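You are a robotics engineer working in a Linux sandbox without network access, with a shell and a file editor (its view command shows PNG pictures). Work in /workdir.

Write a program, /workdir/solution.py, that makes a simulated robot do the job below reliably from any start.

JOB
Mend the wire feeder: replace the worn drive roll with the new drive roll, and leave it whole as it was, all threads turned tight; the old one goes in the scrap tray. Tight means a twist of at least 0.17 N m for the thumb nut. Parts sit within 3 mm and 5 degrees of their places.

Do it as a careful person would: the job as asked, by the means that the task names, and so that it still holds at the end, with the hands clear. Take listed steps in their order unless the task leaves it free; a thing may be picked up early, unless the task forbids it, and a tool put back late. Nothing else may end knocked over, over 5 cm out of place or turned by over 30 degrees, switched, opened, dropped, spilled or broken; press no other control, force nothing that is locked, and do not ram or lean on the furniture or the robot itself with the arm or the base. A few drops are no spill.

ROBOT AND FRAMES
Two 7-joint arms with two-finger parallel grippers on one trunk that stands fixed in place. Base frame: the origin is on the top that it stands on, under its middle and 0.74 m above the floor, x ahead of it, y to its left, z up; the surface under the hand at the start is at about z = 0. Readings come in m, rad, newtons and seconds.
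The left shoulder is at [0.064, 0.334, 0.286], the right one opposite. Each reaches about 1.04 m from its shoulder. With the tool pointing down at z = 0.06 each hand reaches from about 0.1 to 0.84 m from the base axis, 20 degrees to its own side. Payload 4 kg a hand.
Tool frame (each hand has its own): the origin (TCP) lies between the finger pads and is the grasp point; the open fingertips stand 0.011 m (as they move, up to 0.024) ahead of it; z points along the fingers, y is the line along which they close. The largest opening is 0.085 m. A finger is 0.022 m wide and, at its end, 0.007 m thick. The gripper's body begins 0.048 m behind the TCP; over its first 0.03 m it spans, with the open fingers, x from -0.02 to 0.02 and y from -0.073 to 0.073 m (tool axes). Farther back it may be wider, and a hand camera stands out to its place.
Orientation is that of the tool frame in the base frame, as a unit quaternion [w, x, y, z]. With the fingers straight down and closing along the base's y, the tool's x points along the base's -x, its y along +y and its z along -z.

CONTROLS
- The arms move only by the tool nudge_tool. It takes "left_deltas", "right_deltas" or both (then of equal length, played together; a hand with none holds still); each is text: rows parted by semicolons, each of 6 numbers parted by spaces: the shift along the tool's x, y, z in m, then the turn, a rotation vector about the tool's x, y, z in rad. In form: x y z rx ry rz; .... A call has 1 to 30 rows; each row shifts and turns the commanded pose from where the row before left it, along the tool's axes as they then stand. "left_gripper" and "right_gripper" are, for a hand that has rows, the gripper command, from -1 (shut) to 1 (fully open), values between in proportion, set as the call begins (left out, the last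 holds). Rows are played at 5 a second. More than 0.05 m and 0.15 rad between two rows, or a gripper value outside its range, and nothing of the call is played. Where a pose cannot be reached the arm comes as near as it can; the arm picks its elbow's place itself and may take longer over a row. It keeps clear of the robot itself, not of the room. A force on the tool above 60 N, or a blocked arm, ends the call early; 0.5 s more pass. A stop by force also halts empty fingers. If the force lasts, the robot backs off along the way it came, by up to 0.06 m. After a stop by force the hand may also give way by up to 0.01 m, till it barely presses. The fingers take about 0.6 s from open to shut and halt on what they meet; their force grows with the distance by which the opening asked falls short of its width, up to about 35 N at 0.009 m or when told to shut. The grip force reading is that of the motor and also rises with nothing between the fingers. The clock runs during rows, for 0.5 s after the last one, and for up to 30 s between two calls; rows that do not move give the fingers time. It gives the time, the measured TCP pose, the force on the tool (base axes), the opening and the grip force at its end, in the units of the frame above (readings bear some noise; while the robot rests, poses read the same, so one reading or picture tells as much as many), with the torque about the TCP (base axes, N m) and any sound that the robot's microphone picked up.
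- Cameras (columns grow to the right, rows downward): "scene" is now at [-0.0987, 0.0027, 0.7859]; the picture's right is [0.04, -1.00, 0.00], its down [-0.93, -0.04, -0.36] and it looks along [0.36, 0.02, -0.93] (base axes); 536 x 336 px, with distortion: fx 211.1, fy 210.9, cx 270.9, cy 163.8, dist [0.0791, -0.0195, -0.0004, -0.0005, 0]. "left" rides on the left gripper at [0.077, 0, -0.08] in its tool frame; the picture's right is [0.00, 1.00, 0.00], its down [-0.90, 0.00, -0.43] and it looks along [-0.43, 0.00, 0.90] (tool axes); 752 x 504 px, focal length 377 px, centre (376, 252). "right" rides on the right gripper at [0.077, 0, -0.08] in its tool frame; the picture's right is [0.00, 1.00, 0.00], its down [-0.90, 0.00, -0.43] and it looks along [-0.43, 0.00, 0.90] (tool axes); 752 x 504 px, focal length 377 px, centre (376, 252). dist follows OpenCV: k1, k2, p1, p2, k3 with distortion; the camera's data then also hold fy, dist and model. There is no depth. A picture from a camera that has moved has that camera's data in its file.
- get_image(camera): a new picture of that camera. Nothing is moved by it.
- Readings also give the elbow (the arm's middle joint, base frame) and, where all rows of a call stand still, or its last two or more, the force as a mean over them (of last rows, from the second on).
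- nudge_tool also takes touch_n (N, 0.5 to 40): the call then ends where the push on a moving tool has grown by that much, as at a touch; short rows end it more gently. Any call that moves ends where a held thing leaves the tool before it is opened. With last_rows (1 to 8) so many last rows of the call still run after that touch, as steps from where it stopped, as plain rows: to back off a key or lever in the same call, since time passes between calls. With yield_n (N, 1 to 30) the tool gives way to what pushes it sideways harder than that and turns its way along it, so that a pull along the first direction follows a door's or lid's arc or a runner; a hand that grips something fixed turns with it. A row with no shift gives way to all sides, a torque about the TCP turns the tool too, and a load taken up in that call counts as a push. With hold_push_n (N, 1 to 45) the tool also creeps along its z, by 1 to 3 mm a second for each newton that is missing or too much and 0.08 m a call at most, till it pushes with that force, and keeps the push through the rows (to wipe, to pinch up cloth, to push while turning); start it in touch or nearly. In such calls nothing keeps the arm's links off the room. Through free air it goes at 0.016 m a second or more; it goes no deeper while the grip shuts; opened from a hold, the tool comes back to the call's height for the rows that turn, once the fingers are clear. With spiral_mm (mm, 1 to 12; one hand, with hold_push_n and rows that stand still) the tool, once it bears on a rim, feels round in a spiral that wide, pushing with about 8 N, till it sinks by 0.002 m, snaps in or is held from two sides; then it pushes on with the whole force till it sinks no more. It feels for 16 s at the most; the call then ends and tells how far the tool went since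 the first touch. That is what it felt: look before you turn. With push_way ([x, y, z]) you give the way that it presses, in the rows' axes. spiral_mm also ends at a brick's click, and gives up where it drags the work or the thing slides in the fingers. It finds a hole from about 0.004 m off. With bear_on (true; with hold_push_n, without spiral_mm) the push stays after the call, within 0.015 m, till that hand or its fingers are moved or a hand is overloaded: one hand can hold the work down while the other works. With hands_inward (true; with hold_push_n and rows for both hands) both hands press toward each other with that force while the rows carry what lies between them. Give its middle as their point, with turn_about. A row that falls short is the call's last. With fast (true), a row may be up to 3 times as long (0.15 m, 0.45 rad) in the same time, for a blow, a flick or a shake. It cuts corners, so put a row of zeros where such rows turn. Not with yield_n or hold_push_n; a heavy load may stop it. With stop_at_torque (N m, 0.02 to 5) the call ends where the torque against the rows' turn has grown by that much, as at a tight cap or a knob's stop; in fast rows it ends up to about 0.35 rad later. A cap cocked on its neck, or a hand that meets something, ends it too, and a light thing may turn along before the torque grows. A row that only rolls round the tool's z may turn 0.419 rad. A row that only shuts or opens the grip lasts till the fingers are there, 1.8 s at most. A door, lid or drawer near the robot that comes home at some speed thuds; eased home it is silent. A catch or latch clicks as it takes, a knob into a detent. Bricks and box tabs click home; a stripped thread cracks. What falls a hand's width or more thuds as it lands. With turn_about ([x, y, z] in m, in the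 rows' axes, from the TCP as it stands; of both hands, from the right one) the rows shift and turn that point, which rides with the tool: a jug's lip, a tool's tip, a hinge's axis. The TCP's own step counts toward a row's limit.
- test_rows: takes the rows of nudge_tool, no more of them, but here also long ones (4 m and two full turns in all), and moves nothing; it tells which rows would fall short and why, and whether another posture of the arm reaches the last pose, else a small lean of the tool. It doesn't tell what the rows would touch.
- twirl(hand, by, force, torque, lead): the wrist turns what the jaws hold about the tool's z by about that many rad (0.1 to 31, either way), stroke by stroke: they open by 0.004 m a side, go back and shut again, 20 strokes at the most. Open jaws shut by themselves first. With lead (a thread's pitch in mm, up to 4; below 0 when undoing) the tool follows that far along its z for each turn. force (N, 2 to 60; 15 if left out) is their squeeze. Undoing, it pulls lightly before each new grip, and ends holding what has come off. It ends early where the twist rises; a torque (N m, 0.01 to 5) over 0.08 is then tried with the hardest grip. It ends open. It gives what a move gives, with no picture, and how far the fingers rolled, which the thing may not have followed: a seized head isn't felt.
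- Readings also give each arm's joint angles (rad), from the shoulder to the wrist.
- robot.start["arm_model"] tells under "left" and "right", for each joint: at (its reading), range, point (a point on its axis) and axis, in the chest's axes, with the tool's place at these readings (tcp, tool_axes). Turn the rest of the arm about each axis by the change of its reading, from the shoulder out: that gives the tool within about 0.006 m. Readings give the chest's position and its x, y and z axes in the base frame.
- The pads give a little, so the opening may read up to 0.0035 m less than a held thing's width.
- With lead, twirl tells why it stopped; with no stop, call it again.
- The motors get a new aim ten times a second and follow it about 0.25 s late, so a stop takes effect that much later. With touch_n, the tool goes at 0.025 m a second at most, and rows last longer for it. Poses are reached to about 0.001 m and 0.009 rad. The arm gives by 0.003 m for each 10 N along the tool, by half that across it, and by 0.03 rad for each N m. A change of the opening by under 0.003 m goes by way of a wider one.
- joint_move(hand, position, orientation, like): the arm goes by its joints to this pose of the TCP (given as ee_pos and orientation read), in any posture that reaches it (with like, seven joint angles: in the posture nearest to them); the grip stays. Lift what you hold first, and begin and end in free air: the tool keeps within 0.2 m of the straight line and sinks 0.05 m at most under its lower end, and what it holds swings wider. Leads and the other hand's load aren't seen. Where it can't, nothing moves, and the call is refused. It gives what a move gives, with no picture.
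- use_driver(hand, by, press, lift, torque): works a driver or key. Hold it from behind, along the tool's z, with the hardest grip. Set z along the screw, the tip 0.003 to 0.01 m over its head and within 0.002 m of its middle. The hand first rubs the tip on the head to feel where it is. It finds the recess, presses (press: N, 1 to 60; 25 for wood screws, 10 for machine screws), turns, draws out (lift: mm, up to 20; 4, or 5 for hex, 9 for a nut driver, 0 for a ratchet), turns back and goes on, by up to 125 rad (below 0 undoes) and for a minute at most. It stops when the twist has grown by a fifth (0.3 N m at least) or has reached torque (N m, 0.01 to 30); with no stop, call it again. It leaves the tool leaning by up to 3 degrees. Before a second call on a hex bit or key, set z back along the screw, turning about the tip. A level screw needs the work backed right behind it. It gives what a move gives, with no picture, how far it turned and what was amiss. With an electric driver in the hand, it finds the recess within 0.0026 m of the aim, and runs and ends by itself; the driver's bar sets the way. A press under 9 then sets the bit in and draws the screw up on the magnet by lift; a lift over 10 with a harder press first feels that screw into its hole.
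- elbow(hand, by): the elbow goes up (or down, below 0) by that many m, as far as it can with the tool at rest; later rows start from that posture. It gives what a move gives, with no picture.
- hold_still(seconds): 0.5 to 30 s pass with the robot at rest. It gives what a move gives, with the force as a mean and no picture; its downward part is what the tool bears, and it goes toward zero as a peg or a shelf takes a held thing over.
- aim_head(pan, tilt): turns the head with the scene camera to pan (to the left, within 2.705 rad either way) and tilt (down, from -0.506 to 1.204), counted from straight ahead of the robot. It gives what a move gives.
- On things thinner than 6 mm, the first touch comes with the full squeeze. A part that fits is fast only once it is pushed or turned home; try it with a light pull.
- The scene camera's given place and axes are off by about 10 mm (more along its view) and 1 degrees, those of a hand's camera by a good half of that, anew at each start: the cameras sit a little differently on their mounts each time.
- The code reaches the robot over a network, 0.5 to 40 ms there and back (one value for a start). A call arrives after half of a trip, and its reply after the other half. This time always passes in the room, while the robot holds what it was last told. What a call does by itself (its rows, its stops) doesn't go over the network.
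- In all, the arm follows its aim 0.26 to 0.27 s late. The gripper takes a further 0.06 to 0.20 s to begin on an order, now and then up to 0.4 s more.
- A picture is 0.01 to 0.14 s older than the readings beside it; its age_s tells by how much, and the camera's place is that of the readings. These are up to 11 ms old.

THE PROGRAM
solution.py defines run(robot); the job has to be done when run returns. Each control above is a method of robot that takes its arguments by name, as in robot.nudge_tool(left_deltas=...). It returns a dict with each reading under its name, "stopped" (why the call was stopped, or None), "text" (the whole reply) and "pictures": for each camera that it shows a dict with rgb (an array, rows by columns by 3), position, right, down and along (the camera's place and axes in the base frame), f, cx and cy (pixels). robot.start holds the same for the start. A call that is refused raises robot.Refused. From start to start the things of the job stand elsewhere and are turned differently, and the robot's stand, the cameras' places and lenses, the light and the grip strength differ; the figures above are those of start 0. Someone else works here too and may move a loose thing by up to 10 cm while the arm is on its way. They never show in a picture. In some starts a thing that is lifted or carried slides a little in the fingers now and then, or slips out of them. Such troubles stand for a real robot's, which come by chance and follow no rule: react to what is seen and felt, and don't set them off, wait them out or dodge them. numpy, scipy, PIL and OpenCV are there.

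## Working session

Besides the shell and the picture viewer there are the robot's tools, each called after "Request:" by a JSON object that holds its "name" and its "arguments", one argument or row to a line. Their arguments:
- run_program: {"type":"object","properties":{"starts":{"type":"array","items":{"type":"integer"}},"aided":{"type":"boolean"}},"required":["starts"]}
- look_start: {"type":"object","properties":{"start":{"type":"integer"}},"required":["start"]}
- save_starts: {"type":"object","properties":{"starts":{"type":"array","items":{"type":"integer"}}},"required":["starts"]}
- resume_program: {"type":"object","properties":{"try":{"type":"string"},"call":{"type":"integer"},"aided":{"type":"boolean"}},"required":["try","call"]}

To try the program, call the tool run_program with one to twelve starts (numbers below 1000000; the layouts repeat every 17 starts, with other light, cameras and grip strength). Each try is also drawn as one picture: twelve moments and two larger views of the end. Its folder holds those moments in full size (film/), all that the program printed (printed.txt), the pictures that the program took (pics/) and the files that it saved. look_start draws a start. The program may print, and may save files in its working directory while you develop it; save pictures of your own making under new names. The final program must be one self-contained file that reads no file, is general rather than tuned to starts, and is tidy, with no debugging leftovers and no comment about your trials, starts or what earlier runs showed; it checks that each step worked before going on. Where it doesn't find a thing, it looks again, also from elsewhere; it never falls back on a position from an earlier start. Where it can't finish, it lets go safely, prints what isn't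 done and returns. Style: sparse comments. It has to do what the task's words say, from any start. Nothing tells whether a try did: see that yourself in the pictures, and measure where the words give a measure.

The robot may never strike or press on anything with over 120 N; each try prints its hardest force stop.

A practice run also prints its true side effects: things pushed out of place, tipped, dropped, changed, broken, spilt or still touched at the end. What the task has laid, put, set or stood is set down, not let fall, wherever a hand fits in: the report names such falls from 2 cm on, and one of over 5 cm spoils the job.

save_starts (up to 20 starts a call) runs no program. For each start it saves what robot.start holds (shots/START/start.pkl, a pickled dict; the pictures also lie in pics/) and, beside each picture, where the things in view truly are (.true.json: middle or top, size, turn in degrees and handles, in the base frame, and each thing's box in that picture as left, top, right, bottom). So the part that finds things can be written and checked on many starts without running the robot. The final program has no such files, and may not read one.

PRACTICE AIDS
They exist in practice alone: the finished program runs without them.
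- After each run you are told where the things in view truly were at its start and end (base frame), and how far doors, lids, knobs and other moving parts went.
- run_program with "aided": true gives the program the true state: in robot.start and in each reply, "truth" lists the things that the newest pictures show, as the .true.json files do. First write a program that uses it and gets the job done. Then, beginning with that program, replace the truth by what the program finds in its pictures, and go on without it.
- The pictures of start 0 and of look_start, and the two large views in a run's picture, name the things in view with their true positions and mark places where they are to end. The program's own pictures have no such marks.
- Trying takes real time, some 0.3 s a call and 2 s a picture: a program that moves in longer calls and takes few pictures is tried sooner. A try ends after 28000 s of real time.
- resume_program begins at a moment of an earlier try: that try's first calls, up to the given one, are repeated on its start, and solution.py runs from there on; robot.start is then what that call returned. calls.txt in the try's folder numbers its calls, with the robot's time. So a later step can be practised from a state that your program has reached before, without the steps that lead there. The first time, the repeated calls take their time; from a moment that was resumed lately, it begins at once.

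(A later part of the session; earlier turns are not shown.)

```bash
cd /workdir && cat src/d_arm.py src/e_bench.py
```

```text
# ---------------------------------------------------------------- arm

FULL_OPENING = 0.085
SHORTEST, LONGEST = 0.26, 0.714
POSTURE_SCALE = np.array([0.6, 1, 1, 0.35, 0.35, 0.15])


def pointing_down(yaw):
    return turn(Z * yaw) @ np.diag([1.0, -1.0, -1.0])


def turn_between(start, end):
    return turn_vector(start[:3, :3].T @ end[:3, :3])


def partway(start, end, share):
    position = (start + (end - start) * share)[:3, 3]
    return frame(position, start[:3, :3] @ turn(turn_between(start, end) * share))


def between(start, end, step):
    """Evenly spaced poses on the straight way from one pose to another, without the first."""
    count = np.ceil(max(1, apart(start, end) / step, norm(turn_between(start, end)) / 0.12))
    return [partway(start, end, share) for share in np.arange(1, count + 1) / count]


def hand_points(opening):
    steps = np.repeat((3, 4, 14, 14, 10, 16), 2) * MM
    return np.vstack([HAND_BODY, *map(Solid.surface, finger_solids(opening), steps)])


def stations(*corners):
    """Closely spaced postures along a chain of postures, without the first."""
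    return [posture for a, b in pairwise(corners)
            for posture in np.linspace(a, b, 2 + int(norm((b - a) * POSTURE_SCALE) / 0.018))[1:]]


def explore(start, end, is_open, ceiling):
    """Corners of an open way between two postures, by random trees grown from both; or None."""
    def grow(tree, goal):
        path = min(tree, key=lambda path: norm((path[-1] - goal) * POSTURE_SCALE))
        ahead = stations(path[-1], goal)
        free = len(list(takewhile(is_open, ahead)))
        tree.append(path + ahead[:free if free == len(ahead) else free * 2 // 3][-1:])
        return free == len(ahead)

    rng, trees = np.random.default_rng(0), [[[start]], [[end]]]
    for one, other in (trees, trees[::-1]) * 100:
        middle = one[rng.integers(len(one))][-1] * (1, 1, 1, 0.5, 0.5, 1)
        goal = rng.normal(middle, (0.3, 0.15, 0.12, 0.1, 0.1, 0.7))
        goal[2] = np.clip(goal[2], 0.12, ceiling)
        grow(one, goal)
        if grow(other, one[-1][-1]):
            corners, path = [start], trees[0][-1][1:] + trees[1][-1][::-1]
            while path:
                far = next((i for i in range(len(path) - 1, 0, -1)
                            if all(map(is_open, stations(corners[-1], path[i])))), 0)
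                corners, path = corners + [path[far]], path[far + 1:]
            return corners
    return None


class Arm:
    """One arm: its readings, its reach and its moves. `aim` tracks the commanded tool pose."""

    def __init__(self, robot, side):
        self.robot, self.side, self.reply = robot, side, robot.start
        model = robot.start["arm_model"][side]
        joints = np.add(model["point"], robot.start["chest position"])
        self.shoulder = np.r_[joints[0, :2], joints[1, 2]]
        self.upper, self.fore = norm(joints[3] - joints[1]), norm(joints[5] - joints[3])
        self.swing_sense = np.sign(model["axis"][0][2])
        self.roll_sense = np.sign(np.dot(model["axis"][6], self.pose[:3, 2]))
        self.aim, self.idle_force, self.shortfalls = self.pose, 0.0, 0
        self.camera = inverse(self.pose) @ camera_pose(robot.start["pictures"][side])
        self.mount = np.eye(4)

    def reading(self, name):
        return np.array(self.reply[f"{self.side}_{name}"])

    @property
    def pose(self):
        axes = Rotation.from_quat(np.roll(self.reading("orientation"), -1)).as_matrix()
        return frame(self.reading("ee_pos"), axes)

    @property
    def opening(self):
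        return float(self.reading("gripper_width"))

    @property
    def upward_force(self):
        return self.reply.get(f"{self.side}_mean force", self.reading("wrist_force"))[2]

    @property
    def pull(self):
        """How much harder the tool is held down than after its last move through free air."""
        return self.idle_force - self.upward_force

    @property
    def is_wound(self):
        """Whether the upper arm or the forearm is turned round, which costs much of the reach."""
        return np.abs(self.reading("joint angles")[[2, 4]]).max() > 1.65

    def spans(self, width):
        return -4.5 * MM < self.opening - width < 2.5 * MM

    def solids(self):
        joints = np.array([self.shoulder * (1, 1, 0), self.shoulder, self.reading("elbow"),
                           backed(self.pose, WRIST)[:3, 3], self.pose[:3, 3]]) / MM
        return [rod(start, end, 52) for start, end in pairwise(joints)]

    def posture(self, pose):
        """A pose as the wrist's bearing and radius, and the tool's height, lean and twist."""
        lean = swing(-Z, pose[:3, 2])
        x, y, _ = pose[:3, 3] - WRIST * pose[:3, 2] - self.shoulder
        bearing = np.arctan2(y, x)
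        twist = wrap(yaw_of(turn(-lean) @ pose[:3, :3]) - bearing)
        return np.array([bearing, np.hypot(x, y), pose[2, 3], *lean[:2], twist])

    def pose_in(self, posture):
        bearing, radius, height, *lean, twist = posture
        axes = turn((*lean, 0)) @ pointing_down(bearing + twist)
        x, y, _ = self.shoulder + radius * turn(Z * bearing)[:, 0] + WRIST * axes[:, 2]
        return frame((x, y, height), axes)

    def hanging(self, point, twist):
        """The tool pointing down at a point, with the wrist rolled by so much from its middle."""
        x, y, _ = point - self.shoulder
        return frame(point, pointing_down(np.arctan2(y, x) + twist))

    def leaning(self, point, angle):
        """The turn that tips a hanging tool's fingers away from the shoulder."""
        return turn(unit(np.cross(point - self.shoulder, Z)) * angle)

    def bones(self, pose):
        """Elbow and wrist for a tool pose, with the elbow as high as it goes."""
        wrist = pose[:3, 3] - WRIST * pose[:3, 2]
        span, way = norm(wrist - self.shoulder), unit(wrist - self.shoulder)
        along = (self.upper ** 2 - self.fore ** 2 + span ** 2) / (2 * span)
        out = np.sqrt(max(self.upper ** 2 - along ** 2, 0))
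        return self.shoulder + way * along + unit(Z - way[2] * way) * out, wrist

    def bend(self, pose):
        """How far the tool is bent down from the forearm's line; below zero the wrist may flip."""
        elbow, wrist = self.bones(pose)
        outward = unit((wrist - self.shoulder) * (1, 1, 0))
        tool, forearm = (np.arctan2(-way[2], way @ outward) for way in (pose[:3, 2], wrist - elbow))
        return tool - forearm

    def strain(self, pose):
        """How near the pose brings the arm to its limits; infinite beyond them."""
        bearing, radius, _, *lean, twist = self.posture(pose)
        stretch = np.interp(norm(self.bones(pose)[1] - self.shoulder), (SHORTEST, LONGEST), (-1, 1))
        bend = np.interp(self.bend(pose), (0.08, 1.95), (-1, 1))
        shares = np.abs([stretch, twist / 3.1, bend, bearing / 2.5, norm(lean) / 1.02,
                         0.15 / max(radius, MM)])
        return shares ** 4 @ (1, 2.5, 1, 1, 1, 1) if shares.max() < 1 else np.inf

    def effort(self, pose):
        change = np.abs(self.posture(pose) - self.posture(self.aim))
        return self.strain(pose) + change @ (0.2, 0.5, 0.5, 0.3, 0.3, 0.12)

    def room(self, pose, points, solids):
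        """Least distance of the arm, and of the given points of its hand, from the solids."""
        elbow, wrist = self.bones(pose)
        links = np.vstack([np.linspace(self.shoulder, elbow, 9)[3:], np.linspace(elbow, wrist, 9)])
        return min(clearance(apply(pose, points), solids, 0.03), clearance(links, solids, 0.09) - 0.06)

    def can_follow(self, poses):
        poses = poses[::-(len(poses) // 30 + 1)][::-1]
        try:
            return "every row is in reach" in self.robot.test_rows(**self.rows(poses))["text"]
        except self.robot.Refused:
            return False

    def sweep(self, start, end):
        """Poses from one posture to another, one for each row, with a pause at the end."""
        coarse = [self.pose_in(posture) for posture in np.linspace(start, end, 9)]
        pace = max(max(apart(a, b) / 0.04, norm(turn_between(a, b)) / 0.14)
                   for a, b in pairwise(coarse))
        postures = np.linspace(start, end, int(np.ceil(8 * pace)) + 1)[1:]
        return [self.pose_in(posture) for posture in (*postures, end)] if pace > 1e-3 else []

    def route(self, target, points, solids, ceiling):
        """A clear way to the target: straight, else up and over, else round about; or None."""
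        ends = [(pose, self.room(pose, points, solids)) for pose in (self.aim, target)]
        if ends[1][1] <= 0:
            return None
        start, end = self.posture(self.aim), self.posture(target)
        twist = -self.roll_sense * self.reading("joint angles")[6]
        start[5] = twist + wrap(start[5] - twist)
        least_bend = min(self.bend(self.aim), 0.08) - 0.05

        def is_clear(posture):
            pose = self.pose_in(posture)
            needed = min(room + 0.25 * max(apart(pose, at) - 0.03, 0) for at, room in ends)
            return (self.bend(pose) > least_bend
                    and self.room(pose, points, solids) > min(needed, 0.022) - 2 * MM)

        def is_open(posture):
            return (abs(posture[5]) < np.pi and np.isfinite(self.strain(self.pose_in(posture)))
                    and is_clear(posture))

        def above(posture, level):
            farthest = np.sqrt(LONGEST ** 2 - (level + WRIST - self.shoulder[2]) ** 2)
            return np.r_[posture[0], min(posture[1], farthest), level, posture[3:]]

        levels = max(start[2], end[2]) + np.array([0, 20, 40, 70, 100, 140, 190, 250, 320]) * MM
        levels = levels[levels <= max(ceiling, levels[0])]
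        ways = [[start, end], *([start, above(start, level), above(end, level), end]
                                for level in levels)]
        corners = next((way for way in ways if all(map(is_clear, stations(*way)))), None)
        corners = corners or explore(start, end, is_open, ceiling)
        if corners is None:
            return None
        return [pose for a, b in pairwise(corners) for pose in self.sweep(a, b)] + [target]

    def rows(self, poses):
        steps = [inverse(a) @ b for a, b in pairwise([self.aim] + poses)]
        rows = [" ".join(f"{x:.6f}" for x in (*step[:3, 3], *turn_vector(step[:3, :3])))
                for step in steps]
        return {f"{self.side}_deltas": "; ".join(rows)}

    def play(self, poses, opening=None, **options):
        """Run through the poses; False if the move ended early."""
        if opening is not None:
            options[f"{self.side}_gripper"] = float(min(2 * opening / FULL_OPENING - 1, 1))
            poses = [self.aim] + poses
        for first in range(0, len(poses), 30):
            batch = poses[first:first + 30]
            self.reply = self.robot.nudge_tool(**self.rows(batch), **options)
            self.aim = batch[-1]
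            stopped = self.reply["stopped"] or ""
            if stopped or any("out of reach" in key for key in self.reply):
                self.aim = self.pose
                if "left the tool" in stopped:
                    raise Slipped("a part slipped out of the fingers")
                return False
        return True

    def grip(self, opening):
        self.play([self.aim], opening)

    def go(self, poses, tolerance=np.inf, opening=None):
        """Move through free air, making up for a miss above the tolerance; False if held up."""
        target = poses[-1]
        for _ in range(3):
            finished = self.play(poses + [target] * 2, opening)
            miss, self.idle_force = apart(self.pose, target), self.upward_force
            if not finished and miss > 5 * MM:
                self.shortfalls += 1
                if self.shortfalls > 4:
                    raise Stuck("the arm keeps falling short of its aim")
                return False
            # About half of a small miss is joint friction, which the next move does not inherit.
            self.aim = partway(self.aim, self.pose, 0.5 if miss < 3 * MM else 0.8)
            if miss < tolerance:
                break
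            poses, opening = between(self.aim, target, 0.02), None
        return True

    def line(self, target, tolerance=np.inf):
        self.go(between(self.aim, target, 0.016), tolerance)

    def feel(self, target, force, step=2 * MM):
        """Creep straight toward the target; True if the hand met something on the way."""
        return not self.play(between(self.aim, target, step), touch_n=force)

    def raise_elbow(self):
        for _ in range(3):
            droop = self.bones(self.pose)[0] - self.reading("elbow")
            if norm(droop) < 0.09:
                return
            try:
                self.reply = self.robot.elbow(hand=self.side, by=float(max(droop[2], 0.02)))
            except self.robot.Refused:
                return
            self.aim = self.pose

    def unwind(self, posture):
        """Go by the joints to a nearby posture, with the elbow up and nothing wound round."""
        pose = self.pose_in(posture)
        orientation = np.roll(Rotation.from_matrix(pose[:3, :3]).as_quat(), 1)
        like = np.array([self.swing_sense * posture[0], 0.1, 0, 1.5, 0, 1.5, 0])
        with suppress(self.robot.Refused):
            self.reply = self.robot.joint_move(hand=self.side, position=pose[:3, 3].tolist(),
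                                               orientation=orientation.tolist(), like=like.tolist())
            self.aim = self.pose

    def look(self):
        picture = self.robot.get_image(camera=self.side)["pictures"][self.side]
        return View(picture, self.mount, placed(finger_solids(self.opening), self.pose))


# ---------------------------------------------------------------- the bench

class Part:
    """A loose part: its seat in the feeder's frame, and where it was last seen or left."""

    def __init__(self, name, shape, x, z):
        self.name, self.shape, self.seat = name, shape, frame((x * MM, 0, z * MM))
        self.pose, self.lost, self.parked_at = None, True, []

    def put(self, pose):
        if self.shape.reversible and pose[2, 2] < 0:
            pose = pose @ frame(axes=turn(X * np.pi))
        if self.shape.is_round:
            pose = frame(pose[:3, 3], turn(swing(Z, unit(pose[:3, 2] + 1e-9 * X))))
        self.pose, self.lost = pose, False


class Bench:
    """What is known of the things on the bench, and where bare mat has been seen."""

    def __init__(self, arms):
        self.arms = arms
        self.feeder = self.tray = self.leaflet = self.wall = None
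        self.nuts = [Part("first thumb nut", NUT, 55, 87.6), Part("second thumb nut", NUT, -55, 87.6)]
        self.bridge = Part("bridge", BRIDGE, 0, 71.5)
        self.collar = Part("collar", COLLAR, 0, 60)
        self.worn_roll = Part("worn roll", WORN_ROLL, 0, 48)
        self.new_roll = Part("new roll", NEW_ROLL, 0, 48)
        self.parts = [*self.nuts, self.bridge, self.collar, self.worn_roll, self.new_roll]
        self.cells = grid(np.arange(-10, 90), np.arange(-90, 90), [0]).reshape(100, 180, 3) / 100
        self.bare = np.zeros(self.cells.shape[:2], bool)

    def note(self, view):
        ahead = apply(inverse(view.pose), self.cells)[..., 2] > 0.05
        self.bare |= ahead & (view.shows("mat", self.cells, 0) > 0.9)

    def seat(self, part):
        return self.feeder @ part.seat

    def solids(self, without=None, margin=0.0):
        """All things but the working arm's links; those placed only roughly grow by the margin."""
        working, idle = self.arms
        solids = [TABLE, *MAST, working.solids()[0], *idle.solids(), *placed(FEEDER, self.feeder),
                  *placed(WALL, self.wall, margin)]
        if self.tray is not None:
            solids += placed(TRAY, self.tray)
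        if self.leaflet is not None:
            solids += placed(LEAFLET, self.leaflet, margin)
        for part in self.parts:
            if part is not without and not part.lost:
                solids += placed(part.shape.solids, part.pose)
        return solids

    def free_spots(self, part):
        """Points of the mat with room for the part, the room at each, and that higher up."""
        solids = self.solids(part, 20 * MM)[1:]
        spots = self.cells[ndimage.distance_transform_edt(self.bare) / 100 > min(part.shape.radius + 0.01, 0.05)]
        low, high = (np.min([solid.distance(spots + Z * z) for solid in solids for z in zs], axis=0)
                     for zs in ([0.01], [0.14, 0.3, 0.45]))
        roomy = low > min(part.shape.radius + 0.025, 0.06)
        return spots[roomy], low[roomy], high[roomy]

    def pin_under(self, pose):
        """The pin that a part in this pose sits on, if any."""
        for pin in placed(PINS, self.feeder):
            if norm((pin.pose - pose)[:2, 3]) < 3.5 * MM and tilt_of(pose) < 0.2:
                return pin
        return None

    def is_seated(self, part):
        return (not part.lost and apart(part.pose, self.seat(part)) < 2.5 * MM
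                and tilt_of(part.pose) < 0.05)

    def in_tray(self, part):
        return (np.abs(apply(inverse(self.tray), part.pose[:3, 3])) < (0.055, 0.04, 0.016)).all()

    def clues(self, part, view):
        """Places where the picture shows the part's colour and no known thing accounts for it."""
        solids, shape = self.solids(part), part.shape
        explained = placed([solid for solid in solids if solid.colour == shape.colour],
                           np.eye(4), 2 * MM) + view.fingers
        if self.leaflet is not None:
            explained += placed(LEAFLET[:1], self.leaflet)
        points = []
        for blob in view.blobs(shape.colour, explained):
            ray = view.rays(blob.mean(0))
            reach = np.percentile(depth(solids, view.eye, view.rays(blob[::3])).clip(0, 9), 25)
            point = view.eye + ray * (reach - 10 * MM)
            area = len(blob) / view.scale(point) ** 2
            if 40 * MM ** 2 < area < 8 * shape.radius ** 2 and point[2] < 0.12 and norm(point) < 1.0:
                points.append(point)
        return points
```

```bash
cd /workdir && cat src/f_eyes.py
```

```text
# ---------------------------------------------------------------- moving about and looking

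SURE, LIKELY, FAIR, FAINT = 0.72, 0.55, 0.5, 0.42
NEAR = 0.17
LOW, HIGH = 0.18, 0.45


def cheapest(options):
    """What follows the cost in each option of finite cost, the cheapest first."""
    return [option[1:] for option in sorted(options, key=lambda option: option[0])
            if np.isfinite(option[0])]


def nearest(points, point, limit):
    return min((p for p in points if norm(p - point) < limit), key=lambda p: norm(p - point),
               default=None)


def level_spread(shape, shift):
    return shift, shift, 0, 0, 0, 0 if shape.is_round else 12 * shift


def crossing(views, points):
    """Where the lines of sight from several views, each through its own point, come nearest."""
    rays = [unit(point - view.eye) for view, point in zip(views, points)]
    planes = [np.eye(3) * 1.0001 - np.outer(ray, ray) for ray in rays]
    return np.linalg.solve(sum(planes), sum(map(np.matmul, planes, points)))


class Finder:
    """Moves the working hand about the bench and finds things with the cameras."""

    def __init__(self, robot):
        self.robot = robot
        self.bench = Bench([Arm(robot, "left"), Arm(robot, "right")])
        self.scene_mount = np.eye(4)
        self.hints = []
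        self.held = self.hold = None

    @property
    def arm(self):
        return self.bench.arms[0]

    def obstacles(self, without=None):
        return self.bench.solids(without or self.held, 12 * MM)

    def hand(self, opening=0.0):
        """Points on the hand and on what it holds, in the tool's frame."""
        points = hand_points(max(opening, self.arm.opening))
        return np.vstack([points, apply(self.hold, self.held.shape.points)]) if self.held else points

    def travel(self, target, onward=(), opening=None):
        """Go to the target if a clear way leads there and the arm can reach the onward poses."""
        self.arm.raise_elbow()
        if self.arm.is_wound and not self.held:
            self.unwind()
        return self.follow_route(target, onward, opening)

    def follow_route(self, target, onward=(), opening=None):
        arm, points, solids = self.arm, self.hand(opening or 0.0), self.obstacles()
        for ceiling in (LOW, HIGH) if self.held else (HIGH,):
            route = arm.route(target, points, solids, ceiling)
            if route and arm.can_follow(route + list(onward)):
                return arm.go(route, opening=opening)
        return False

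    def unwind(self):
        """Change the arm's posture high above the bench."""
        arm = self.arm
        for bearing in arm.posture(arm.aim)[0] + np.array([0, 0.5, -0.5, 1, -1]):
            postures = [(bearing, radius, 0.38, 0, 0, 0) for radius in (0.34, 0.42, 0.24)]
            poses = [arm.pose_in(posture) for posture in postures]
            if (all(arm.room(pose, self.hand(), self.obstacles()) > 0.029 for pose in poses)
                    and self.follow_route(poses[0])):
                for posture in postures[1:] + postures:
                    arm.unwind(posture)
                    if not arm.is_wound:
                        return
        raise Stuck("the arm cannot take its working posture")

    def look(self):
        view = self.arm.look()
        self.bench.note(view)
        return view

    def look_at(self, point, distance, unlike=(), part=None):
        """A picture of a point, from another side than the given views; None if out of reach."""
        arm, solids, options = self.arm, self.obstacles(part), []
        used = [unit(view.eye - point) for view in unlike]
        for yaw, lean, side in product(np.arange(12) * np.pi / 6, (0, -0.3, 0.3, 0.6), (0, -0.4, 0.4)):
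            axes = arm.leaning(point, lean) @ pointing_down(yaw)
            sight = unit(np.array([side, -0.2 if self.held else -0.05, 1]))
            pose = frame(point - axes @ apply(arm.camera, sight * distance), axes)
            way = unit(apply(pose, arm.camera[:3, 3]) - point)
            cost = arm.effort(pose) + 3 * abs(lean) + abs(side)
            if np.isfinite(cost):
                cost += 4 * (depth(solids, point + way * 15 * MM, way[None])[0] < distance)
                cost += sum(6 * max(0.7 - norm(way - other), 0) for other in used)
            options.append((cost, pose))
        opening = None if self.held else FULL_OPENING
        points = self.hand(opening or 0.0)
        for pose, in cheapest(options):
            if arm.room(pose, points, solids) > 15 * MM and self.travel(pose, opening=opening):
                return self.look()
        return None

    def scene_views(self):
        """Pictures from the head: first as it stands, then turned to either side."""
        pan, tilt = self.robot.start["head pan, tilt"]
        for change in (0, 0.6, -0.6):
            self.robot.aim_head(pan=float(pan + change), tilt=float(min(tilt, 1.2)))
            yield View(self.robot.get_image(camera="scene")["pictures"]["scene"], self.scene_mount)

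    def specks(self, view):
        return list(spot_specks(view, placed(self.bench.solids()[1:], np.eye(4), 8 * MM)))

    def confirm(self, part, view, least=SURE):
        """Check in a picture that the part lies where it is thought to, and refine that place."""
        pose, merit = fit_part(part.shape, [view], part.pose, level_spread(part.shape, 4 * MM),
                               self.bench.solids(part))
        part.lost = merit < least
        if not part.lost:
            part.put(pose)
        return not part.lost

    def examine(self, part, point):
        """Look closely at a clue; True if it is the part, whose pose is then known."""
        shape, others, views, sightings = part.shape, self.bench.solids(part), [], {}
        rival = {NUT: COLLAR, COLLAR: NUT}.get(shape)
        while len(views) < min(len(sightings) + 2, 4):
            view = self.look_at(point, NEAR + shape.radius, views, part)
            if view is None:
                return False
            views.append(view)
            clue = nearest(self.bench.clues(part, view), point, 0.06)
            if clue is None:
                continue
            sightings[view] = clue
            point = crossing(sightings, list(sightings.values()))
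            pose, merit = locate(shape, list(sightings), point, others)
            rival_merit = locate(rival, list(sightings), point, others)[1] if rival else 0
            least = (0.8 if shape.reversible else 1, SURE, FAIR, FAIR)[len(sightings) - 1]
            if merit > max(least, rival_merit - 0.04):
                self.settle(part, pose)
                return True
            if rival_merit > max(SURE, merit + 0.1):
                return False
        return False

    def settle(self, part, pose):
        """Take a fitted pose, made level and laid on its support where it nearly is."""
        part.put(pose)
        if tilt_of(part.pose) < (0.1 if part.shape.is_round else 0.05):
            x, y, z = pose[:3, 3]
            levels = np.r_[part.shape.foot + np.array([0, TRAY_FLOOR]), part.seat[2, 3]]
            level = nearest(levels, z, 2.5 * MM)
            part.put(flat(x, y, yaw_of(part.pose), z if level is None else level))

    def lookouts(self, part):
        """Pictures in which to seek a part: round its last place, at hints, then all over."""
        if part.pose is not None:
            point, views = part.pose[:3, 3], []
            for distance in (0.26, 0.26, 0.3, 0.42):
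                view = self.look_at(point, distance, views, part)
                views += [view] if view else []
                yield view
        while self.hints:
            yield self.look_at(self.hints.pop(0), 0.3)
        for scene in self.scene_views():
            for point in self.specks(scene)[:3]:
                yield self.look_at(point, 0.3)
        for point in self.bench.cells[10::20, ::25][self.bench.bare[10::20, ::25]]:
            yield self.look_at(point, 0.4)

    def find(self, part):
        part.lost, dismissed = True, []
        for view in filter(None, self.lookouts(part)):
            clues = self.bench.clues(part, view)
            for clue in clues[:3]:
                if sum(norm(clue - other) < 0.02 for other in dismissed) < 2:
                    if self.examine(part, clue):
                        return
                    dismissed.append(clue)
        raise Stuck(f"the {part.name} was not found")

    def find_tray(self):
        def guesses():
            if self.bench.tray is not None:
                yield self.bench.tray
            for scene in self.scene_views():
                yield spot_tray(scene)[0]

        for guess in guesses():
            views = []
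            while guess is not None and len(views) < 3:
                views.append(self.look_at(guess[:3, 3], 0.3, views))
                if views[-1] is None:
                    break
                pose, merit = spot_tray(views[-1])
                if merit > 0.85 and apart(pose, guess) < 0.04:
                    self.bench.tray = pose
                    return
                guess = pose if merit > 0.6 else guess
        raise Stuck("the scrap tray was not found")
```

```bash
cd /workdir && cat src/g_hands.py
```

```text
# ---------------------------------------------------------------- picking and placing

APPROACH = 0.022
HOVER = 0.05


def deepest_bite(shape):
    """How far the fingertips may reach past the part's middle and still clear its support."""
    return min(shape.foot - 1.4 * MM, 8.5 * MM)


def holds(part):
    """Ways to hold a part, as (cost, its pose in the tool's frame, its width between the pads)."""
    shape, deepest = part.shape, deepest_bite(part.shape)
    if shape.is_round:
        yaws, asides = range(0, 360, 10), [0, 5]
        pitches = [0, 15, 25, 35, 45, 55, 70, 90, 110, 125, 145, 155]
    else:
        yaws, pitches, asides = [0, 180], [0, 15, 30, 45], [0, 25, 45]
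    sides = [(turn(Z * yaw), shape.width) for yaw in np.radians(yaws)]
    sides += [(turn(Z * yaw) @ turn(X * roll), shape.band + shape.foot)
              for yaw in (0, np.pi) for roll in (np.pi / 2, -np.pi / 2)]
    for (side, width), pitch in product(sides, np.radians(both_ways(pitches))):
        axes = side @ pointing_down(0) @ turn(Y * pitch)
        if (part.pose[:3, :3] @ axes)[2, 2] > -0.53:
            continue
        askew, offset = np.arccos(np.clip(-axes[2, 2], -1, 1)), (shape.foot - shape.band) / 2
        for bite, aside in product({deepest, min(deepest, 4.5 * MM), 1 * MM}, both_ways(asides)):
            cost = 6 * askew + 5 * (askew > 0.1 or aside != 0) + 6 * (width != shape.width)
            cost += 600 * (deepest - bite) + 3 * abs(aside) / asides[1]
            place = aside * MM, offset * axes[2, 1], finger_length(width) - bite
            yield cost, frame(place, axes.T), width


class Handler(Finder):
    """Picks parts up and sets them down. `hold` is the held part's pose in the tool's frame."""

    def grasp_cost(self, part, grasp, failed):
        """Against a grasp speak strain, a grazing view of the part and likeness to a failed one."""
        sight = unit((grasp @ self.arm.camera - part.pose)[:3, 3])
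        alike = sum(norm(grasp[:3, :3] - other[:3, :3]) < 0.6 for other in failed)
        return 0.5 * self.arm.effort(grasp) + 12 * max(0.6 - sight[2], 0) + 3 * alike

    def hover_over(self, part, failed):
        """Choose a grasp and go to just before it; returns hold, width and opening, or None."""
        arm, solids, hand, options = self.arm, self.obstacles(part), cache(hand_points), []
        for cost, hold, width in sorted(holds(part), key=lambda option: option[0]):
            grasp = part.pose @ inverse(hold)
            cost += self.grasp_cost(part, grasp, failed)
            if np.isinf(cost) or arm.room(grasp, hand(width), solids) < 0.6 * MM:
                continue
            for gap in (14 * MM, 7 * MM):
                room, *before = (arm.room(backed(grasp, back), hand(width + gap), solids)
                                 for back in (0, 6 * MM, APPROACH, HOVER))
                if room > 0.6 * MM and min(before) > MM:
                    cramped = 700 * max(6 * MM - min(before), 0) + 400 * (14 * MM - gap)
                    options.append((cost + cramped, hold, width, width + gap))
            if len(options) > 120:
                break
        for hold, width, opening in cheapest(options)[:40]:
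            grasp = part.pose @ inverse(hold)
            if self.travel(backed(grasp, HOVER), [grasp], opening):
                return hold, width, opening
        return None

    def drag_out(self, part):
        """Draw a hemmed-in part toward more room, with the shut fingertips pressed on its top."""
        arm, solids, hand = self.arm, self.obstacles(part), hand_points(0.0)
        body, things = apply(part.pose, part.shape.points), self.bench.solids(part)[1:]
        top, shifts = (*part.pose[:2, 3], body[:, 2].max()), []
        for shift in np.vstack([circle(length, 0, 24)[0] for length in (0.03, 0.07, 0.12)]):
            if all(clearance(body + step + Z * MM, things) > -2 * MM
                   for step in np.linspace(shift / 10, shift, 10)):
                room = clearance(top + shift + np.outer((0.02, 0.06), Z), solids[1:])
                shifts.append((0.02 * norm(shift) - room, shift))
        presses = [backed(frame(top, pointing_down(yaw) @ turn(X * lean)), finger_length(0.0))
                   for yaw in np.arange(12) * np.pi / 6 for lean in both_ways([0, 0.25, 0.5])]
        presses = cheapest([(arm.effort(pose) + 20 * pose[2, 2], pose) for pose in presses])
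        for (shift,), (pose,) in product(cheapest(shifts)[:20], presses):
            way = [frame(shift * t + Z * 3 * MM) @ pose for t in np.linspace(0, 1, 8)]
            if (all(arm.room(stop, hand, solids) > 2 * MM for stop in way)
                    and self.travel(backed(pose, 2 * HOVER), way[::7], 0.0)):
                arm.line(backed(pose, APPROACH), 1.6 * MM)
                arm.feel(backed(pose, -3 * MM), 3)
                arm.play(between(arm.aim, frame(shift) @ arm.aim, 4 * MM), hold_push_n=5)
                arm.aim, part.pose, part.lost = arm.pose, frame(shift) @ part.pose, True
                arm.line(backed(arm.aim, 2 * HOVER))
                return
        raise HemmedIn(f"the hand cannot get at the {part.name}")

    def stayed(self, part, least, slack):
        """Whether a new picture shows the part where it was thought to lie."""
        expected = part.pose
        return self.confirm(part, self.look(), least) and apart(expected, part.pose) < slack

    def grasp(self, part):
        """Close the fingers on a part, wherever it lies by now."""
        arm, failed = self.arm, []
        for _ in range(10):
            least = FAINT if part.lost else SURE
            if part.lost:
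                self.find(part)
            chosen = self.hover_over(part, failed)
            if chosen is None:
                self.drag_out(part)
                continue
            hold, width, opening = chosen
            failed.append(arm.aim)
            if not self.stayed(part, least, 6 * MM):
                continue
            pin = self.bench.pin_under(part.pose)
            if pin:
                part.pose[:2, 3] = (part.pose[:2, 3] + pin.pose[:2, 3]) / 2
            grasp = part.pose @ inverse(hold)
            arm.line(backed(grasp, APPROACH), 1.6 * MM)
            arrived = not arm.feel(grasp, 4, 4 * MM) or apart(arm.pose, grasp) < 2 * MM
            if arrived and (pin or self.stayed(part, 0.85 * least, 4 * MM)):
                arm.grip(0)
                if arm.spans(width):
                    self.held, self.hold = part, inverse(arm.pose) @ part.pose
                    self.hold[1, 3] = 0
                    return
                arm.grip(opening)
            arm.line(backed(grasp, HOVER))
            part.lost = True
        raise Stuck(f"the {part.name} could not be gripped")

    def lift(self):
        """Raise the held part off its pin or its support; False if something holds it back."""
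        arm, part = self.arm, self.held
        top = 0.1 if self.bench.pin_under(part.pose) else part.pose[2, 3] + 0.02
        target = raised(arm.aim, top + part.shape.foot - (arm.aim @ self.hold)[2, 3])
        for force in (5, 7, 7):
            if not arm.feel(target, force, 3 * MM):
                self.check_grip()
                return True
            if part.shape is NUT:
                break
        return False

    def check_grip(self):
        if self.arm.opening < 5 * MM:
            raise Slipped(f"the {self.held.name} slipped out of the fingers")

    def check_hold(self):
        """See how the part sits in the fingers now; True if it is held deep and square."""
        self.check_grip()
        part, tool, view = self.held, self.arm.pose, self.look()
        others = self.bench.solids(part)
        for spread, least in (((0.3, 0.3, 4, 0, 100, 0), SURE), ((4, 0.3, 6, 0, 350, 0), FAINT)):
            pose, merit = fit_part(part.shape, [view], tool @ self.hold, np.array(spread) * MM,
                                   others, tool[:3, :3])
            if merit > least:
                self.hold = inverse(tool) @ pose
                break
        bite = finger_length(part.shape.width) - self.hold[2, 3]
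        return (merit > LIKELY and tilt_of(self.hold) > np.pi - 0.09 and abs(self.hold[0, 3]) < 3 * MM
                and bite > deepest_bite(part.shape) - 4 * MM)

    def forget_held(self):
        """After a slip: the part is somewhere under the hand."""
        if self.held:
            point = (self.arm.pose @ self.hold)[:3, 3]
            fall = depth(self.bench.solids(self.held), point, -Z[None])[0]
            self.held.pose, self.held.lost = frame(point - Z * np.clip(fall - 0.01, 0, point[2])), True
            self.held = None

    def release(self, clear=HOVER):
        """Open the fingers and draw them back from the part."""
        arm, part = self.arm, self.held
        part.put(arm.pose @ self.hold)
        self.held = None
        arm.grip(arm.opening + 12 * MM)
        arm.line(backed(arm.aim, clear))

    def layings(self, spots):
        """Tool poses that lay the held part on one of the spots, as upright as can be, best first."""
        arm, shape, options = self.arm, self.held.shape, []
        fingers, body = hand_points(arm.opening), apply(self.hold, shape.points)
        for yaw, outward in product(np.arange(16) * np.pi / 8, (0, 0.15, 0.3, 0.45, 0.6, 0.8, -0.3)):
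            axis = pointing_down(yaw) @ self.hold[:3, 2]
            righting = swing(-axis if shape.reversible and axis[2] < 0 else axis, Z)
            amounts = {min(norm(righting), most) for most in (0.6, 0.75, 0.96)}
            for amount, (cost, spot) in product(amounts, spots):
                axes = arm.leaning(spot, outward) @ turn(unit(righting) * amount) @ pointing_down(yaw)
                low_part, low_finger = (body @ axes[2]).min(), (fingers @ axes[2]).min()
                x, y, _ = spot - axes @ self.hold[:3, 3]
                pose = frame((x, y, spot[2] - min(low_part, low_finger)), axes)
                tilt, drop = tilt_of(pose @ self.hold), max(low_part - low_finger, 0)
                tilt = min(tilt, np.pi - tilt) if shape.reversible else tilt
                if drop < 9 * MM:
                    options.append((cost + 0.5 * arm.effort(pose) + 8 * tilt + 300 * drop, pose))
        return cheapest(options)

    def set_down(self, spots, still_there=None):
        """Lay the held part on one of the (cost, point) spots, unless a last look says not to."""
        arm, solids, taken = self.arm, self.obstacles(), []
        points = np.vstack([self.hand(), hand_points(arm.opening + 14 * MM)])
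        for pose, in self.layings(spots):
            if len(taken) > 3:
                break
            if any(apart(pose, other) < 0.02 for other in taken):
                continue
            hover = raised(pose, HOVER if still_there else APPROACH)
            if arm.room(raised(pose, 10 * MM), points, solids) > 9 * MM and self.travel(hover, [pose]):
                self.check_grip()
                if still_there and not still_there():
                    return False
                touched = arm.feel(raised(pose, -8 * MM), 3, 3 * MM)
                if touched and arm.pose[2, 3] < pose[2, 3] + 10 * MM:
                    self.release()
                    return True
                arm.line(hover)
                taken.append(pose)
        raise Stuck(f"there is no place to lay the {self.held.name}")

    def park(self):
        """Lay the held part on free mat, near by and well within reach."""
        part, arm = self.held, self.arm
        spots, low, high = self.bench.free_spots(part)
        costs = (4 * norm(spots - arm.aim[:3, 3] * (1, 1, 0), axis=1)
                 + 40 * (part.shape.radius + 0.05 - low).clip(0) + 40 * (0.14 - high).clip(0)
                 + 8 * (0.22 - high).clip(0) + 10 * (0.15 - spots[:, 0]).clip(0)
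                 + ((norm((spots - arm.shoulder)[:, :2], axis=1) - 0.46) / 0.17) ** 8)
        for used in part.parked_at:
            costs += norm(spots - used, axis=1) < 0.06
        chosen, solids = [], self.obstacles()
        for i in np.argsort(costs):
            if len(chosen) < 16 and all(norm(spots[i] - spot) > 0.045 for _, spot in chosen):
                regrips = [arm.hanging(spots[i] + Z * 0.025, twist) for twist in range(-2, 3)]
                barred = sum(arm.room(pose, HAND_BODY, solids) < 0.01 for pose in regrips)
                chosen.append((costs[i] + 0.4 * barred ** 2, spots[i]))
        self.set_down(sorted(chosen, key=lambda option: option[0])[:10])
        part.parked_at.append(part.pose[:3, 3])
        self.check_lying(part, 0.0)

    def check_lying(self, part, floor):
        """See where and how a part has come to lie."""
        upright = tilt_of(part.pose) < 0.5
        part.put(flat(*part.pose[:2, 3], yaw_of(part.pose), floor + part.shape.foot))
        if not (upright and self.confirm(part, self.look(), FAINT if floor else LIKELY)):
            self.find(part)
```

```bash
cd /workdir && cat src/h_job.py
```

```text
# ---------------------------------------------------------------- the job

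STROKE = 2.1
PITCH = 1 * MM
THREAD = 6 * MM
TIGHT, WELL_TIGHT = 0.2, 0.3


class Mender(Handler):
    """Takes the feeder apart and puts it together again."""

    def survey(self):
        """Find the things from the head, choose the working hand and measure the feeder."""
        bench = self.bench
        for scene in self.scene_views():
            bench.feeder, merit = spot_feeder(scene)
            if merit > 0.7:
                break
        else:
            raise Stuck("the feeder was not found")
        self.lay_out(scene)
        bench.arms.sort(key=self.awkwardness)
        self.rest_idle_arm()
        rough = bench.feeder
        self.measure_feeder()
        shift = frame((bench.feeder - rough)[:3, 3])
        self.scene_mount[:] = inverse(scene.given) @ shift @ scene.given
        self.lay_out(scene)
        bench.note(scene)
        self.hints = self.specks(scene)[:5]

    def lay_out(self, scene):
        bench = self.bench
        bench.wall = spot_wall(scene, bench.feeder)
        bench.tray, bench.leaflet = (pose if merit > 0.65 else None for pose, merit in
                                     (spot_tray(scene), spot_leaflet(scene, bench.feeder)))
        for part in bench.parts[:-1]:
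            part.put(bench.seat(part))

    def awkwardness(self, arm):
        return max(abs(norm((nut.pose[:3, 3] - arm.shoulder)[:2]) - 0.43) for nut in self.bench.nuts)

    def rest_idle_arm(self):
        working, idle = self.bench.arms
        self.bench.arms.reverse()
        options = []
        twist = np.clip(idle.posture(idle.aim)[5], -2, 2)
        for bearing, radius in product(np.arange(-2.25, 2.3, 0.15), (0.2, 0.28, 0.36)):
            pose = idle.pose_in((bearing, radius, 0.36, 0, 0, twist))
            to_wall = -apply(inverse(self.bench.wall), pose[:3, 3])[1]
            to_work = norm((apply(self.bench.feeder, np.outer((-0.3, 0, 0.26), X)) - pose[:3, 3])[:, :2], axis=1).min()
            outward = bearing * np.sign(idle.shoulder[1])
            options.append((0.3 * abs(outward - 1.7) + 8 * max(0.5 - to_work, 0) + 3 * (0.36 - radius)
                            if to_wall > 0.17 else np.inf, pose))
        moved = any(self.travel(pose) for pose, in cheapest(options))
        self.bench.arms.reverse()
        if not moved:
            raise Stuck("the other arm cannot be moved out of the way")

    def measure_feeder(self):
        """Look at the feeder from several sides to place it and the hand's camera exactly."""
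        bench, arm, views = self.bench, self.arm, []
        while len(views) < 3:
            views.append(self.look_at(apply(bench.feeder, Z * 0.05), 0.33, views))
            if views[-1] is None:
                break
            pose, merit = spot_feeder(views[-1])
            if merit > 0.8:
                shift = frame((pose - bench.feeder)[:3, 3])
                bench.leaflet = None if bench.leaflet is None else shift @ bench.leaflet
                self.place_feeder(pose if pose[:, 0] @ bench.feeder[:, 0] > 0 else half_turned(pose))
                break
        fitted = [(part.shape, part.seat) for part in (*bench.nuts, bench.bridge)]
        views = []
        for height in (0.16, 0.2):
            first = np.sign(arm.posture(arm.aim)[5])
            for twist, along in ((2.0, 0), (0.7, -0.05), (-0.7, 0.05), (-2.0, 0)):
                pose = arm.hanging(apply(bench.feeder, (along, 0, height)), first * twist)
                if arm.room(pose, self.hand(), self.obstacles()) > 8 * MM and self.travel(pose):
                    views.append(self.look())
            if len(views) >= 3:
                mount, pose = rough_mount(views, bench.feeder)
                fits = [calibrate(views, mount, way, fitted) for way in (pose, half_turned(pose))]
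                mount, pose, agreement = max(fits, key=lambda fit: fit[2])
                if agreement > 0.7:
                    arm.mount[:] = mount
                    self.place_feeder(pose)
                    return
        raise Stuck("the feeder could not be measured")

    def place_feeder(self, pose):
        self.bench.feeder = pose
        for part in self.bench.parts[:-1]:
            part.put(self.bench.seat(part))

    def stroke_range(self, nut, point):
        """The widest run of wrist rolls over a nut in which the hand meets nothing."""
        twists = np.linspace(-STROKE, STROKE, 29)
        points, solids = HAND_BODY, self.obstacles(nut)
        runs, _ = ndimage.label([self.arm.room(self.arm.hanging(point, twist), points, solids) > 8 * MM
                                 for twist in twists])
        if not runs.any():
            raise Stuck(f"there is no room to turn the {nut.name}")
        return twists[runs == 1 + np.bincount(runs)[1:].argmax()][[0, -1]]

    def rolling(self, point, twist, pivot=np.eye(4)):
        """Poses that roll the wrist to a twist while a pivot on the tool goes to a point."""
        start, present = (self.arm.aim @ pivot)[:3, 3], self.arm.posture(self.arm.aim)[5]
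        step = 0.14 if pivot[:3, 3].any() else 0.22
        count = np.ceil(max(abs(twist - present) / step, norm(point - start) / (0.3 * MM), 1))
        return [self.arm.hanging(start + (point - start) * t, present + (twist - present) * t)
                @ inverse(pivot) for t in np.arange(1, count + 1) / count]

    def regrip(self, point, twist):
        """Let go of the nut, roll the wrist back and take hold again."""
        arm = self.arm
        level = frame((*arm.aim[:2, 3], point[2]), arm.aim[:3, :3])
        arm.play([level], NUT.width + 9 * MM)
        arm.go(self.rolling(point, twist), 1.6 * MM)
        arm.grip(0)
        if not arm.spans(NUT.width):
            raise Slipped("the thumb nut is not between the fingers")

    def unscrew(self, nut):
        """Turn the gripped nut loose, stroke by stroke, until a light pull takes it off."""
        arm = self.arm
        point = np.r_[nut.pose[:2, 3], arm.pose[2, 3]]
        highest = point[2] + max(nut.seat[2, 3] + THREAD - nut.pose[2, 3], 0)
        first, last = self.stroke_range(nut, point)
        for _ in range(int(75 / (last - first + 0.1))):
            self.regrip(point, first)
            risen = point + Z * PITCH * (last - first) / (2 * np.pi)
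            pulled = arm.hanging(risen + Z * 2 * MM, last)
            arm.play(self.rolling(risen, last) + [pulled] * 5)
            point[2] = min(risen[2], highest)
            if arm.pull < 2 and self.lift():
                self.hold = frame(self.hold[:3, 3] * Z, pointing_down(0))
                return
        self.release()
        raise Stuck(f"the {nut.name} does not come loose")

    def start_thread(self, nut):
        """Press the nut on its stud and give it a first turn; True if it then resists a pull."""
        arm, pivot = self.arm, frame(self.hold[:3, 3] * (1, 1, 0))
        point = np.r_[self.bench.seat(nut)[:2, 3], arm.aim[2, 3] - 1.2 * MM]
        last = self.stroke_range(nut, point)[0]
        arm.play([frame(point, arm.aim[:3, :3]) @ inverse(pivot)])
        arm.play(self.rolling(point - Z * 0.7 * PITCH, last, pivot), stop_at_torque=0.12)
        turned = arm.aim
        for rise in np.array([3, 4.5, 6]) * MM:
            arm.play([raised(turned, rise)] * 5)
            if arm.pull > 3:
                arm.play([raised(turned, 1 * MM)])
                return True
        return False

    def screw_on(self, nut):
        """Run the started nut down its stud and tighten it; True once it is tight."""
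        arm = self.arm
        point = self.bench.seat(nut)[:3, 3] + Z * (finger_length(NUT.width) - deepest_bite(NUT))
        last, first = self.stroke_range(nut, point)
        lead = PITCH * (first - last) / (2 * np.pi)
        for _ in range(int(65 / (first - last + 0.1))):
            self.regrip(point, first)
            met = not arm.play(self.rolling(point - Z * lead, last), stop_at_torque=0.12)
            if met or arm.reading("moment")[2] > 0.1:
                self.regrip(point, min(max(arm.posture(arm.aim)[5], last + 1.2), first))
                if self.tighten():
                    return True
        return False

    def tighten(self):
        """Turn the seated nut on in small steps; True once it has borne enough torque."""
        arm, torques = self.arm, []
        while len(torques) < 9:
            arm.play([arm.aim @ frame(axes=turn(Z * 0.1))])
            torques.append(arm.reading("moment")[2])
            if min(torques[-2:]) > TIGHT and len(torques) > 1 and torques[-1] > WELL_TIGHT:
                return True
        return sorted(torques)[-2] > TIGHT

    def take(self, part):
        """Grip a part and raise it; True if it is then held square."""
        self.grasp(part)
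        if part.shape is NUT and self.bench.pin_under(part.pose):
            self.unscrew(part)
        elif not self.lift():
            self.let_go()
            raise Slipped(f"the {part.name} is jammed")
        return self.check_hold()

    def let_go(self):
        """Lower what is held onto whatever is under it, and open the fingers."""
        part = self.held
        if part:
            try:
                self.arm.feel(raised(self.arm.aim, -self.arm.aim[2, 3]), 4, 4 * MM)
                self.release()
            except Slipped:
                self.forget_held()
            part.lost = True

    def persist(self, part, action):
        """Repeat an action on a part until it has worked, starting afresh after a setback."""
        setbacks = 0
        for _ in range(16):
            try:
                if action(part):
                    return
            except Slipped as reason:
                print(f"Trying again: {reason}.")
                self.forget_held()
            except Stuck as reason:
                setbacks += 1
                if setbacks > 2:
                    raise
                print(f"Trying again: {reason}.")
                self.let_go()
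                if not (isinstance(reason, HemmedIn) and self.dig_out(part)):
                    part.lost = True
        raise Stuck(f"the {part.name} did not get to its place")

    def dig_out(self, part):
        """Fetch a part that has fallen into the feeder, taking off what is above it."""
        bench = self.bench
        cover = next(filter(bench.is_seated, bench.parts), part)
        if cover is part or part.pose[2, 3] < 0.03:
            return False
        self.persist(cover, self.set_aside)
        self.persist(part, self.set_aside)
        if bench.is_seated(bench.new_roll) or cover is bench.new_roll:
            self.persist(cover, self.fit)
        return True

    def set_aside(self, part):
        if part.lost:
            self.find(part)
        if part.pose[2, 3] > 0.025 or apart(part.pose, self.bench.feeder) < 0.08:
            self.take(part)
            self.park()
        return part.pose[2, 3] < 0.025

    def scrap(self, part):
        self.find_tray()
        if not self.take(part):
            self.park()
            return False
        for _ in range(3):
            places = product((0, -0.025, 0.025), (0, -0.012, 0.012))
            spots = [(20 * np.hypot(x, y), apply(self.bench.tray, (x, y, TRAY_FLOOR))) for x, y in places]
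            if self.set_down(spots, self.tray_stayed):
                self.check_lying(part, TRAY_FLOOR)
                return self.bench.in_tray(part)
            self.find_tray()
        self.park()
        return False

    def tray_stayed(self):
        view, tray = self.look(), self.bench.tray
        inner = apply(tray, patch((-62, 62), (-47, 47), 28, (12, 10)))
        hiding = placed(self.held.shape.solids, self.arm.pose @ self.hold, 2 * MM)
        inner = inner[view.sees(inner, hiding + self.bench.arms[1].solids())]
        return len(inner) < 8 or (view.shows("mat", inner).mean() < 0.08
                                  and view.shows("orange", inner).mean() > 0.5)

    def insert(self, part):
        """Lower the held part over its pin; True if it went all the way down."""
        arm, shape, seat = self.arm, part.shape, self.bench.seat(part)
        if shape is NUT:
            seat = raised(seat, THREAD)
            start = self.stroke_range(part, seat[:3, 3] + Z * self.hold[2, 3])[1]
            yaws = [yaw_of(arm.hanging(seat[:3, 3], start - back)) for back in (0, 0.5)]
        else:
            yaws = yaw_of(seat) + np.array([0, np.pi]) + np.pi / 2 * shape.is_round
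        rise = (0.076 if shape.is_round and shape is not NUT else 0.086) + shape.foot - seat[2, 3]

        def tool_at(yaw):
            axes = pointing_down(yaw)
            if not shape.is_round:
                axes = turn(swing(axes @ self.hold[:3, 2], Z)) @ axes
            return frame(seat[:3, 3] - axes @ self.hold[:3, 3], axes)

        for yaw, in cheapest([(arm.effort(tool_at(yaw)), yaw) for yaw in yaws]):
            if self.travel(raised(tool_at(yaw), rise + 0.02), [tool_at(yaw)]):
                break
        else:
            raise Stuck(f"the hand cannot bring the {part.name} to its place")
        for round_ in range(3 if shape is NUT else 2):
            if not self.check_hold():
                return False
            home = tool_at(yaw)
            arm.line(raised(home, rise + 4 * MM), 1.2 * MM)
            if shape is NUT:
                self.lower(home, 1.4 * MM if round_ == 0 else 0)
                if self.start_thread(part):
                    return True
            elif self.lower(home, 2.5 * MM):
                return True
            arm.feel(raised(arm.aim, home[2, 3] + rise + 0.02 - arm.aim[2, 3]), 12, 3 * MM)
        return False

    def lower(self, home, slack):
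        """Feel down to a pose, seeking the hole if need be; True if the tool got that deep."""
        arm = self.arm
        for attempt in range(4):
            if attempt == 2:
                arm.play([arm.aim] * 3, hold_push_n=8, spiral_mm=4)
                arm.aim = arm.pose
                home = frame((*arm.aim[:2, 3], home[2, 3]), home[:3, :3])
            arm.feel(raised(home, -4 * MM), 5 + attempt)
            if arm.pose[2, 3] < home[2, 3] + slack:
                return True
        return False

    def check_seat(self, part):
        seat, spread = self.bench.seat(part), np.array([0.2, 0.2, 3, 0, 0, 0]) * MM
        pose, merit = fit_part(part.shape, [self.look()], seat, spread, self.bench.solids(part))
        part.pose, part.lost = seat, merit < LIKELY or apart(pose, seat) > 2.5 * MM
        if part.lost:
            self.find(part)
        return self.bench.is_seated(part)

    def fit(self, part):
        if not (self.take(part) and self.insert(part)):
            self.park()
            return False
        fast = part.shape is not NUT or self.screw_on(part)
        self.release(HOVER + 0.01)
        return self.check_seat(part) and fast

    def leave(self):
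        """Put down what is held and take the hand away."""
        self.let_go()
        if self.bench.wall is not None:
            self.look_at(apply(self.bench.feeder, Z * 0.05), 0.3)

    def steps(self):
        bench, task = self.bench, partial(partial, self.persist)
        stack = [*bench.nuts, bench.bridge, bench.collar]
        return [("find the feeder", self.survey),
                ("find the new roll", partial(self.find, bench.new_roll)),
                *((f"take off the {part.name}", task(part, self.set_aside)) for part in stack),
                ("lay the worn roll in the scrap tray", task(bench.worn_roll, self.scrap)),
                *((f"fit the {part.name}", task(part, self.fit))
                  for part in (bench.new_roll, *stack[::-1]))]


def run(robot):
    mender = Mender(robot)
    steps = mender.steps()
    try:
        while steps:
            steps[0][1]()
            steps.pop(0)
        print("The feeder is mended.")
    except (Stuck, robot.Refused) as reason:
        print(f"Stopped: {reason}. Not done: {'; '.join(name for name, _ in steps)}.")
    try:
        mender.leave()
    except (Stuck, robot.Refused) as reason:
        print(f"The hand could not be taken away: {reason}.")
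```

```bash
cd /workdir && awk 'length>100 {print FILENAME":"FNR": "length}' src/[a-y]*.py; python3 -m pyflakes --version; python3 -m pycodestyle --version; python3 --version; cat sub.py; cat rep.py; ls runs | tail -30; ls pics | head -50
```

```text
src/c_vision.py:94: 101
src/c_vision.py:124: 101
src/c_vision.py:139: 101
src/c_vision.py:190: 102
src/c_vision.py:290: 101
src/c_vision.py:315: 105
src/c_vision.py:317: 108
src/c_vision.py:340: 101
src/d_arm.py:167: 103
src/e_bench.py:24: 102
src/e_bench.py:57: 113
src/e_bench.py:90: 101
src/f_eyes.py:50: 101
src/f_eyes.py:90: 103
src/g_hands.py:157: 102
src/g_hands.py:165: 103
src/g_hands.py:177: 102
src/g_hands.py:180: 101
src/g_hands.py:185: 102
src/g_hands.py:205: 103
src/h_job.py:41: 101
src/h_job.py:51: 119
src/h_job.py:53: 102
src/h_job.py:71: 101
src/h_job.py:100: 103
src/h_job.py:250: 106
Python 3.13.15
def sub(path, old, new):
    path='/workdir/src/'+path if not path.startswith('/') else path
    s=open(path).read(); assert s.count(old)==1,(path,old,s.count(old)); open(path,'w').write(s.replace(old,new))
import sys,re,glob
def sh(t): return re.sub(r'(\d)\.\d+(?=[ >])',r'\1',t).replace(' thumb nut','nut')
for R in sorted(sum((glob.glob('runs/'+a+('' if '_' in a else '*')) for a in sys.argv[1:]),[])):
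    L=open(R+'/trace.txt').read().splitlines();C=open(R+'/calls.log').read().splitlines();o=[]
    for l in L:
        t=' '.join(l.split());w=t.split()
        if l.startswith('=='): o.append('\n  ['+' '.join(w[1:4])+']')
        elif 'calibrate' in l: o.append('cal '+w[-1][:-1])
        elif 'DROP' in l or 'FOUND' in l: o.append(w[0]+' '+w[2]+' '+sh(t[t.index('<'):]))
        elif '!!' in l and 'purpose' not in l: o.append(w[0]+' '+t[t.index('!!'):][:50])
        elif re.search(r'Stopped|mended|Error|could not|^real',l): o.append(t[:70]+';')
        elif len(w)>2 and w[2] in('drag_out','dig_out','unwind') and '->' not in l: o.append(w[0]+' '+w[2].upper())
        elif '-> False' in l and w[2]!='take': o.append(w[0]+' '+w[2]+'F'+sh(t[t.index('-> False')+8:]))
        elif 'hover_over' in l and 't180' not in l: o.append(w[0]+' hold'+sh(t[t.index('->')+2:].split('>')[0]+'>'))
        elif ' tighten ' in l:
            n=int(w[0]);o.append('M'+re.search(r' M(\S+)',C[n-1]).group(1))
    s=' '.join(o);s=re.sub(r'\n  \[[^]]*\] (?=\n)','',s)
    print(R[5:],s[:2200])
    X=[l for l in C if 'spiral' in l or 'out of reach' in l and 'elbow' not in l or ('stopped' in l and not re.search('changed by as|torque grew|left the tool',l))]
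    for l in X[:4]: print('    ',re.sub(r' q\[.*e\[[^]]*\]','',l)[:170])
    print('    odd',len(X),'refused',sum('test_' in l and len(l)>40 for l in C),'elbows',sum('elbow' in l for l in C))
018_start2
018_start32
018_start37
018_start4
018_start5
018_start6
018_start9
019_start52
019_start53
019_start54
019_start55
019_start56
019_start57
020_start37
020_start57
021_start37
022_start37
023_start37
024_start1
024_start10
024_start11
024_start16
024_start2
024_start32
024_start37
024_start4
024_start5
024_start55
024_start57
024_start8
a.png
b.png
leaf0.png
m.png
m1.png
m2.png
map.png
python3.13: No module named pyflakes
python3.13: No module named pycodestyle
```

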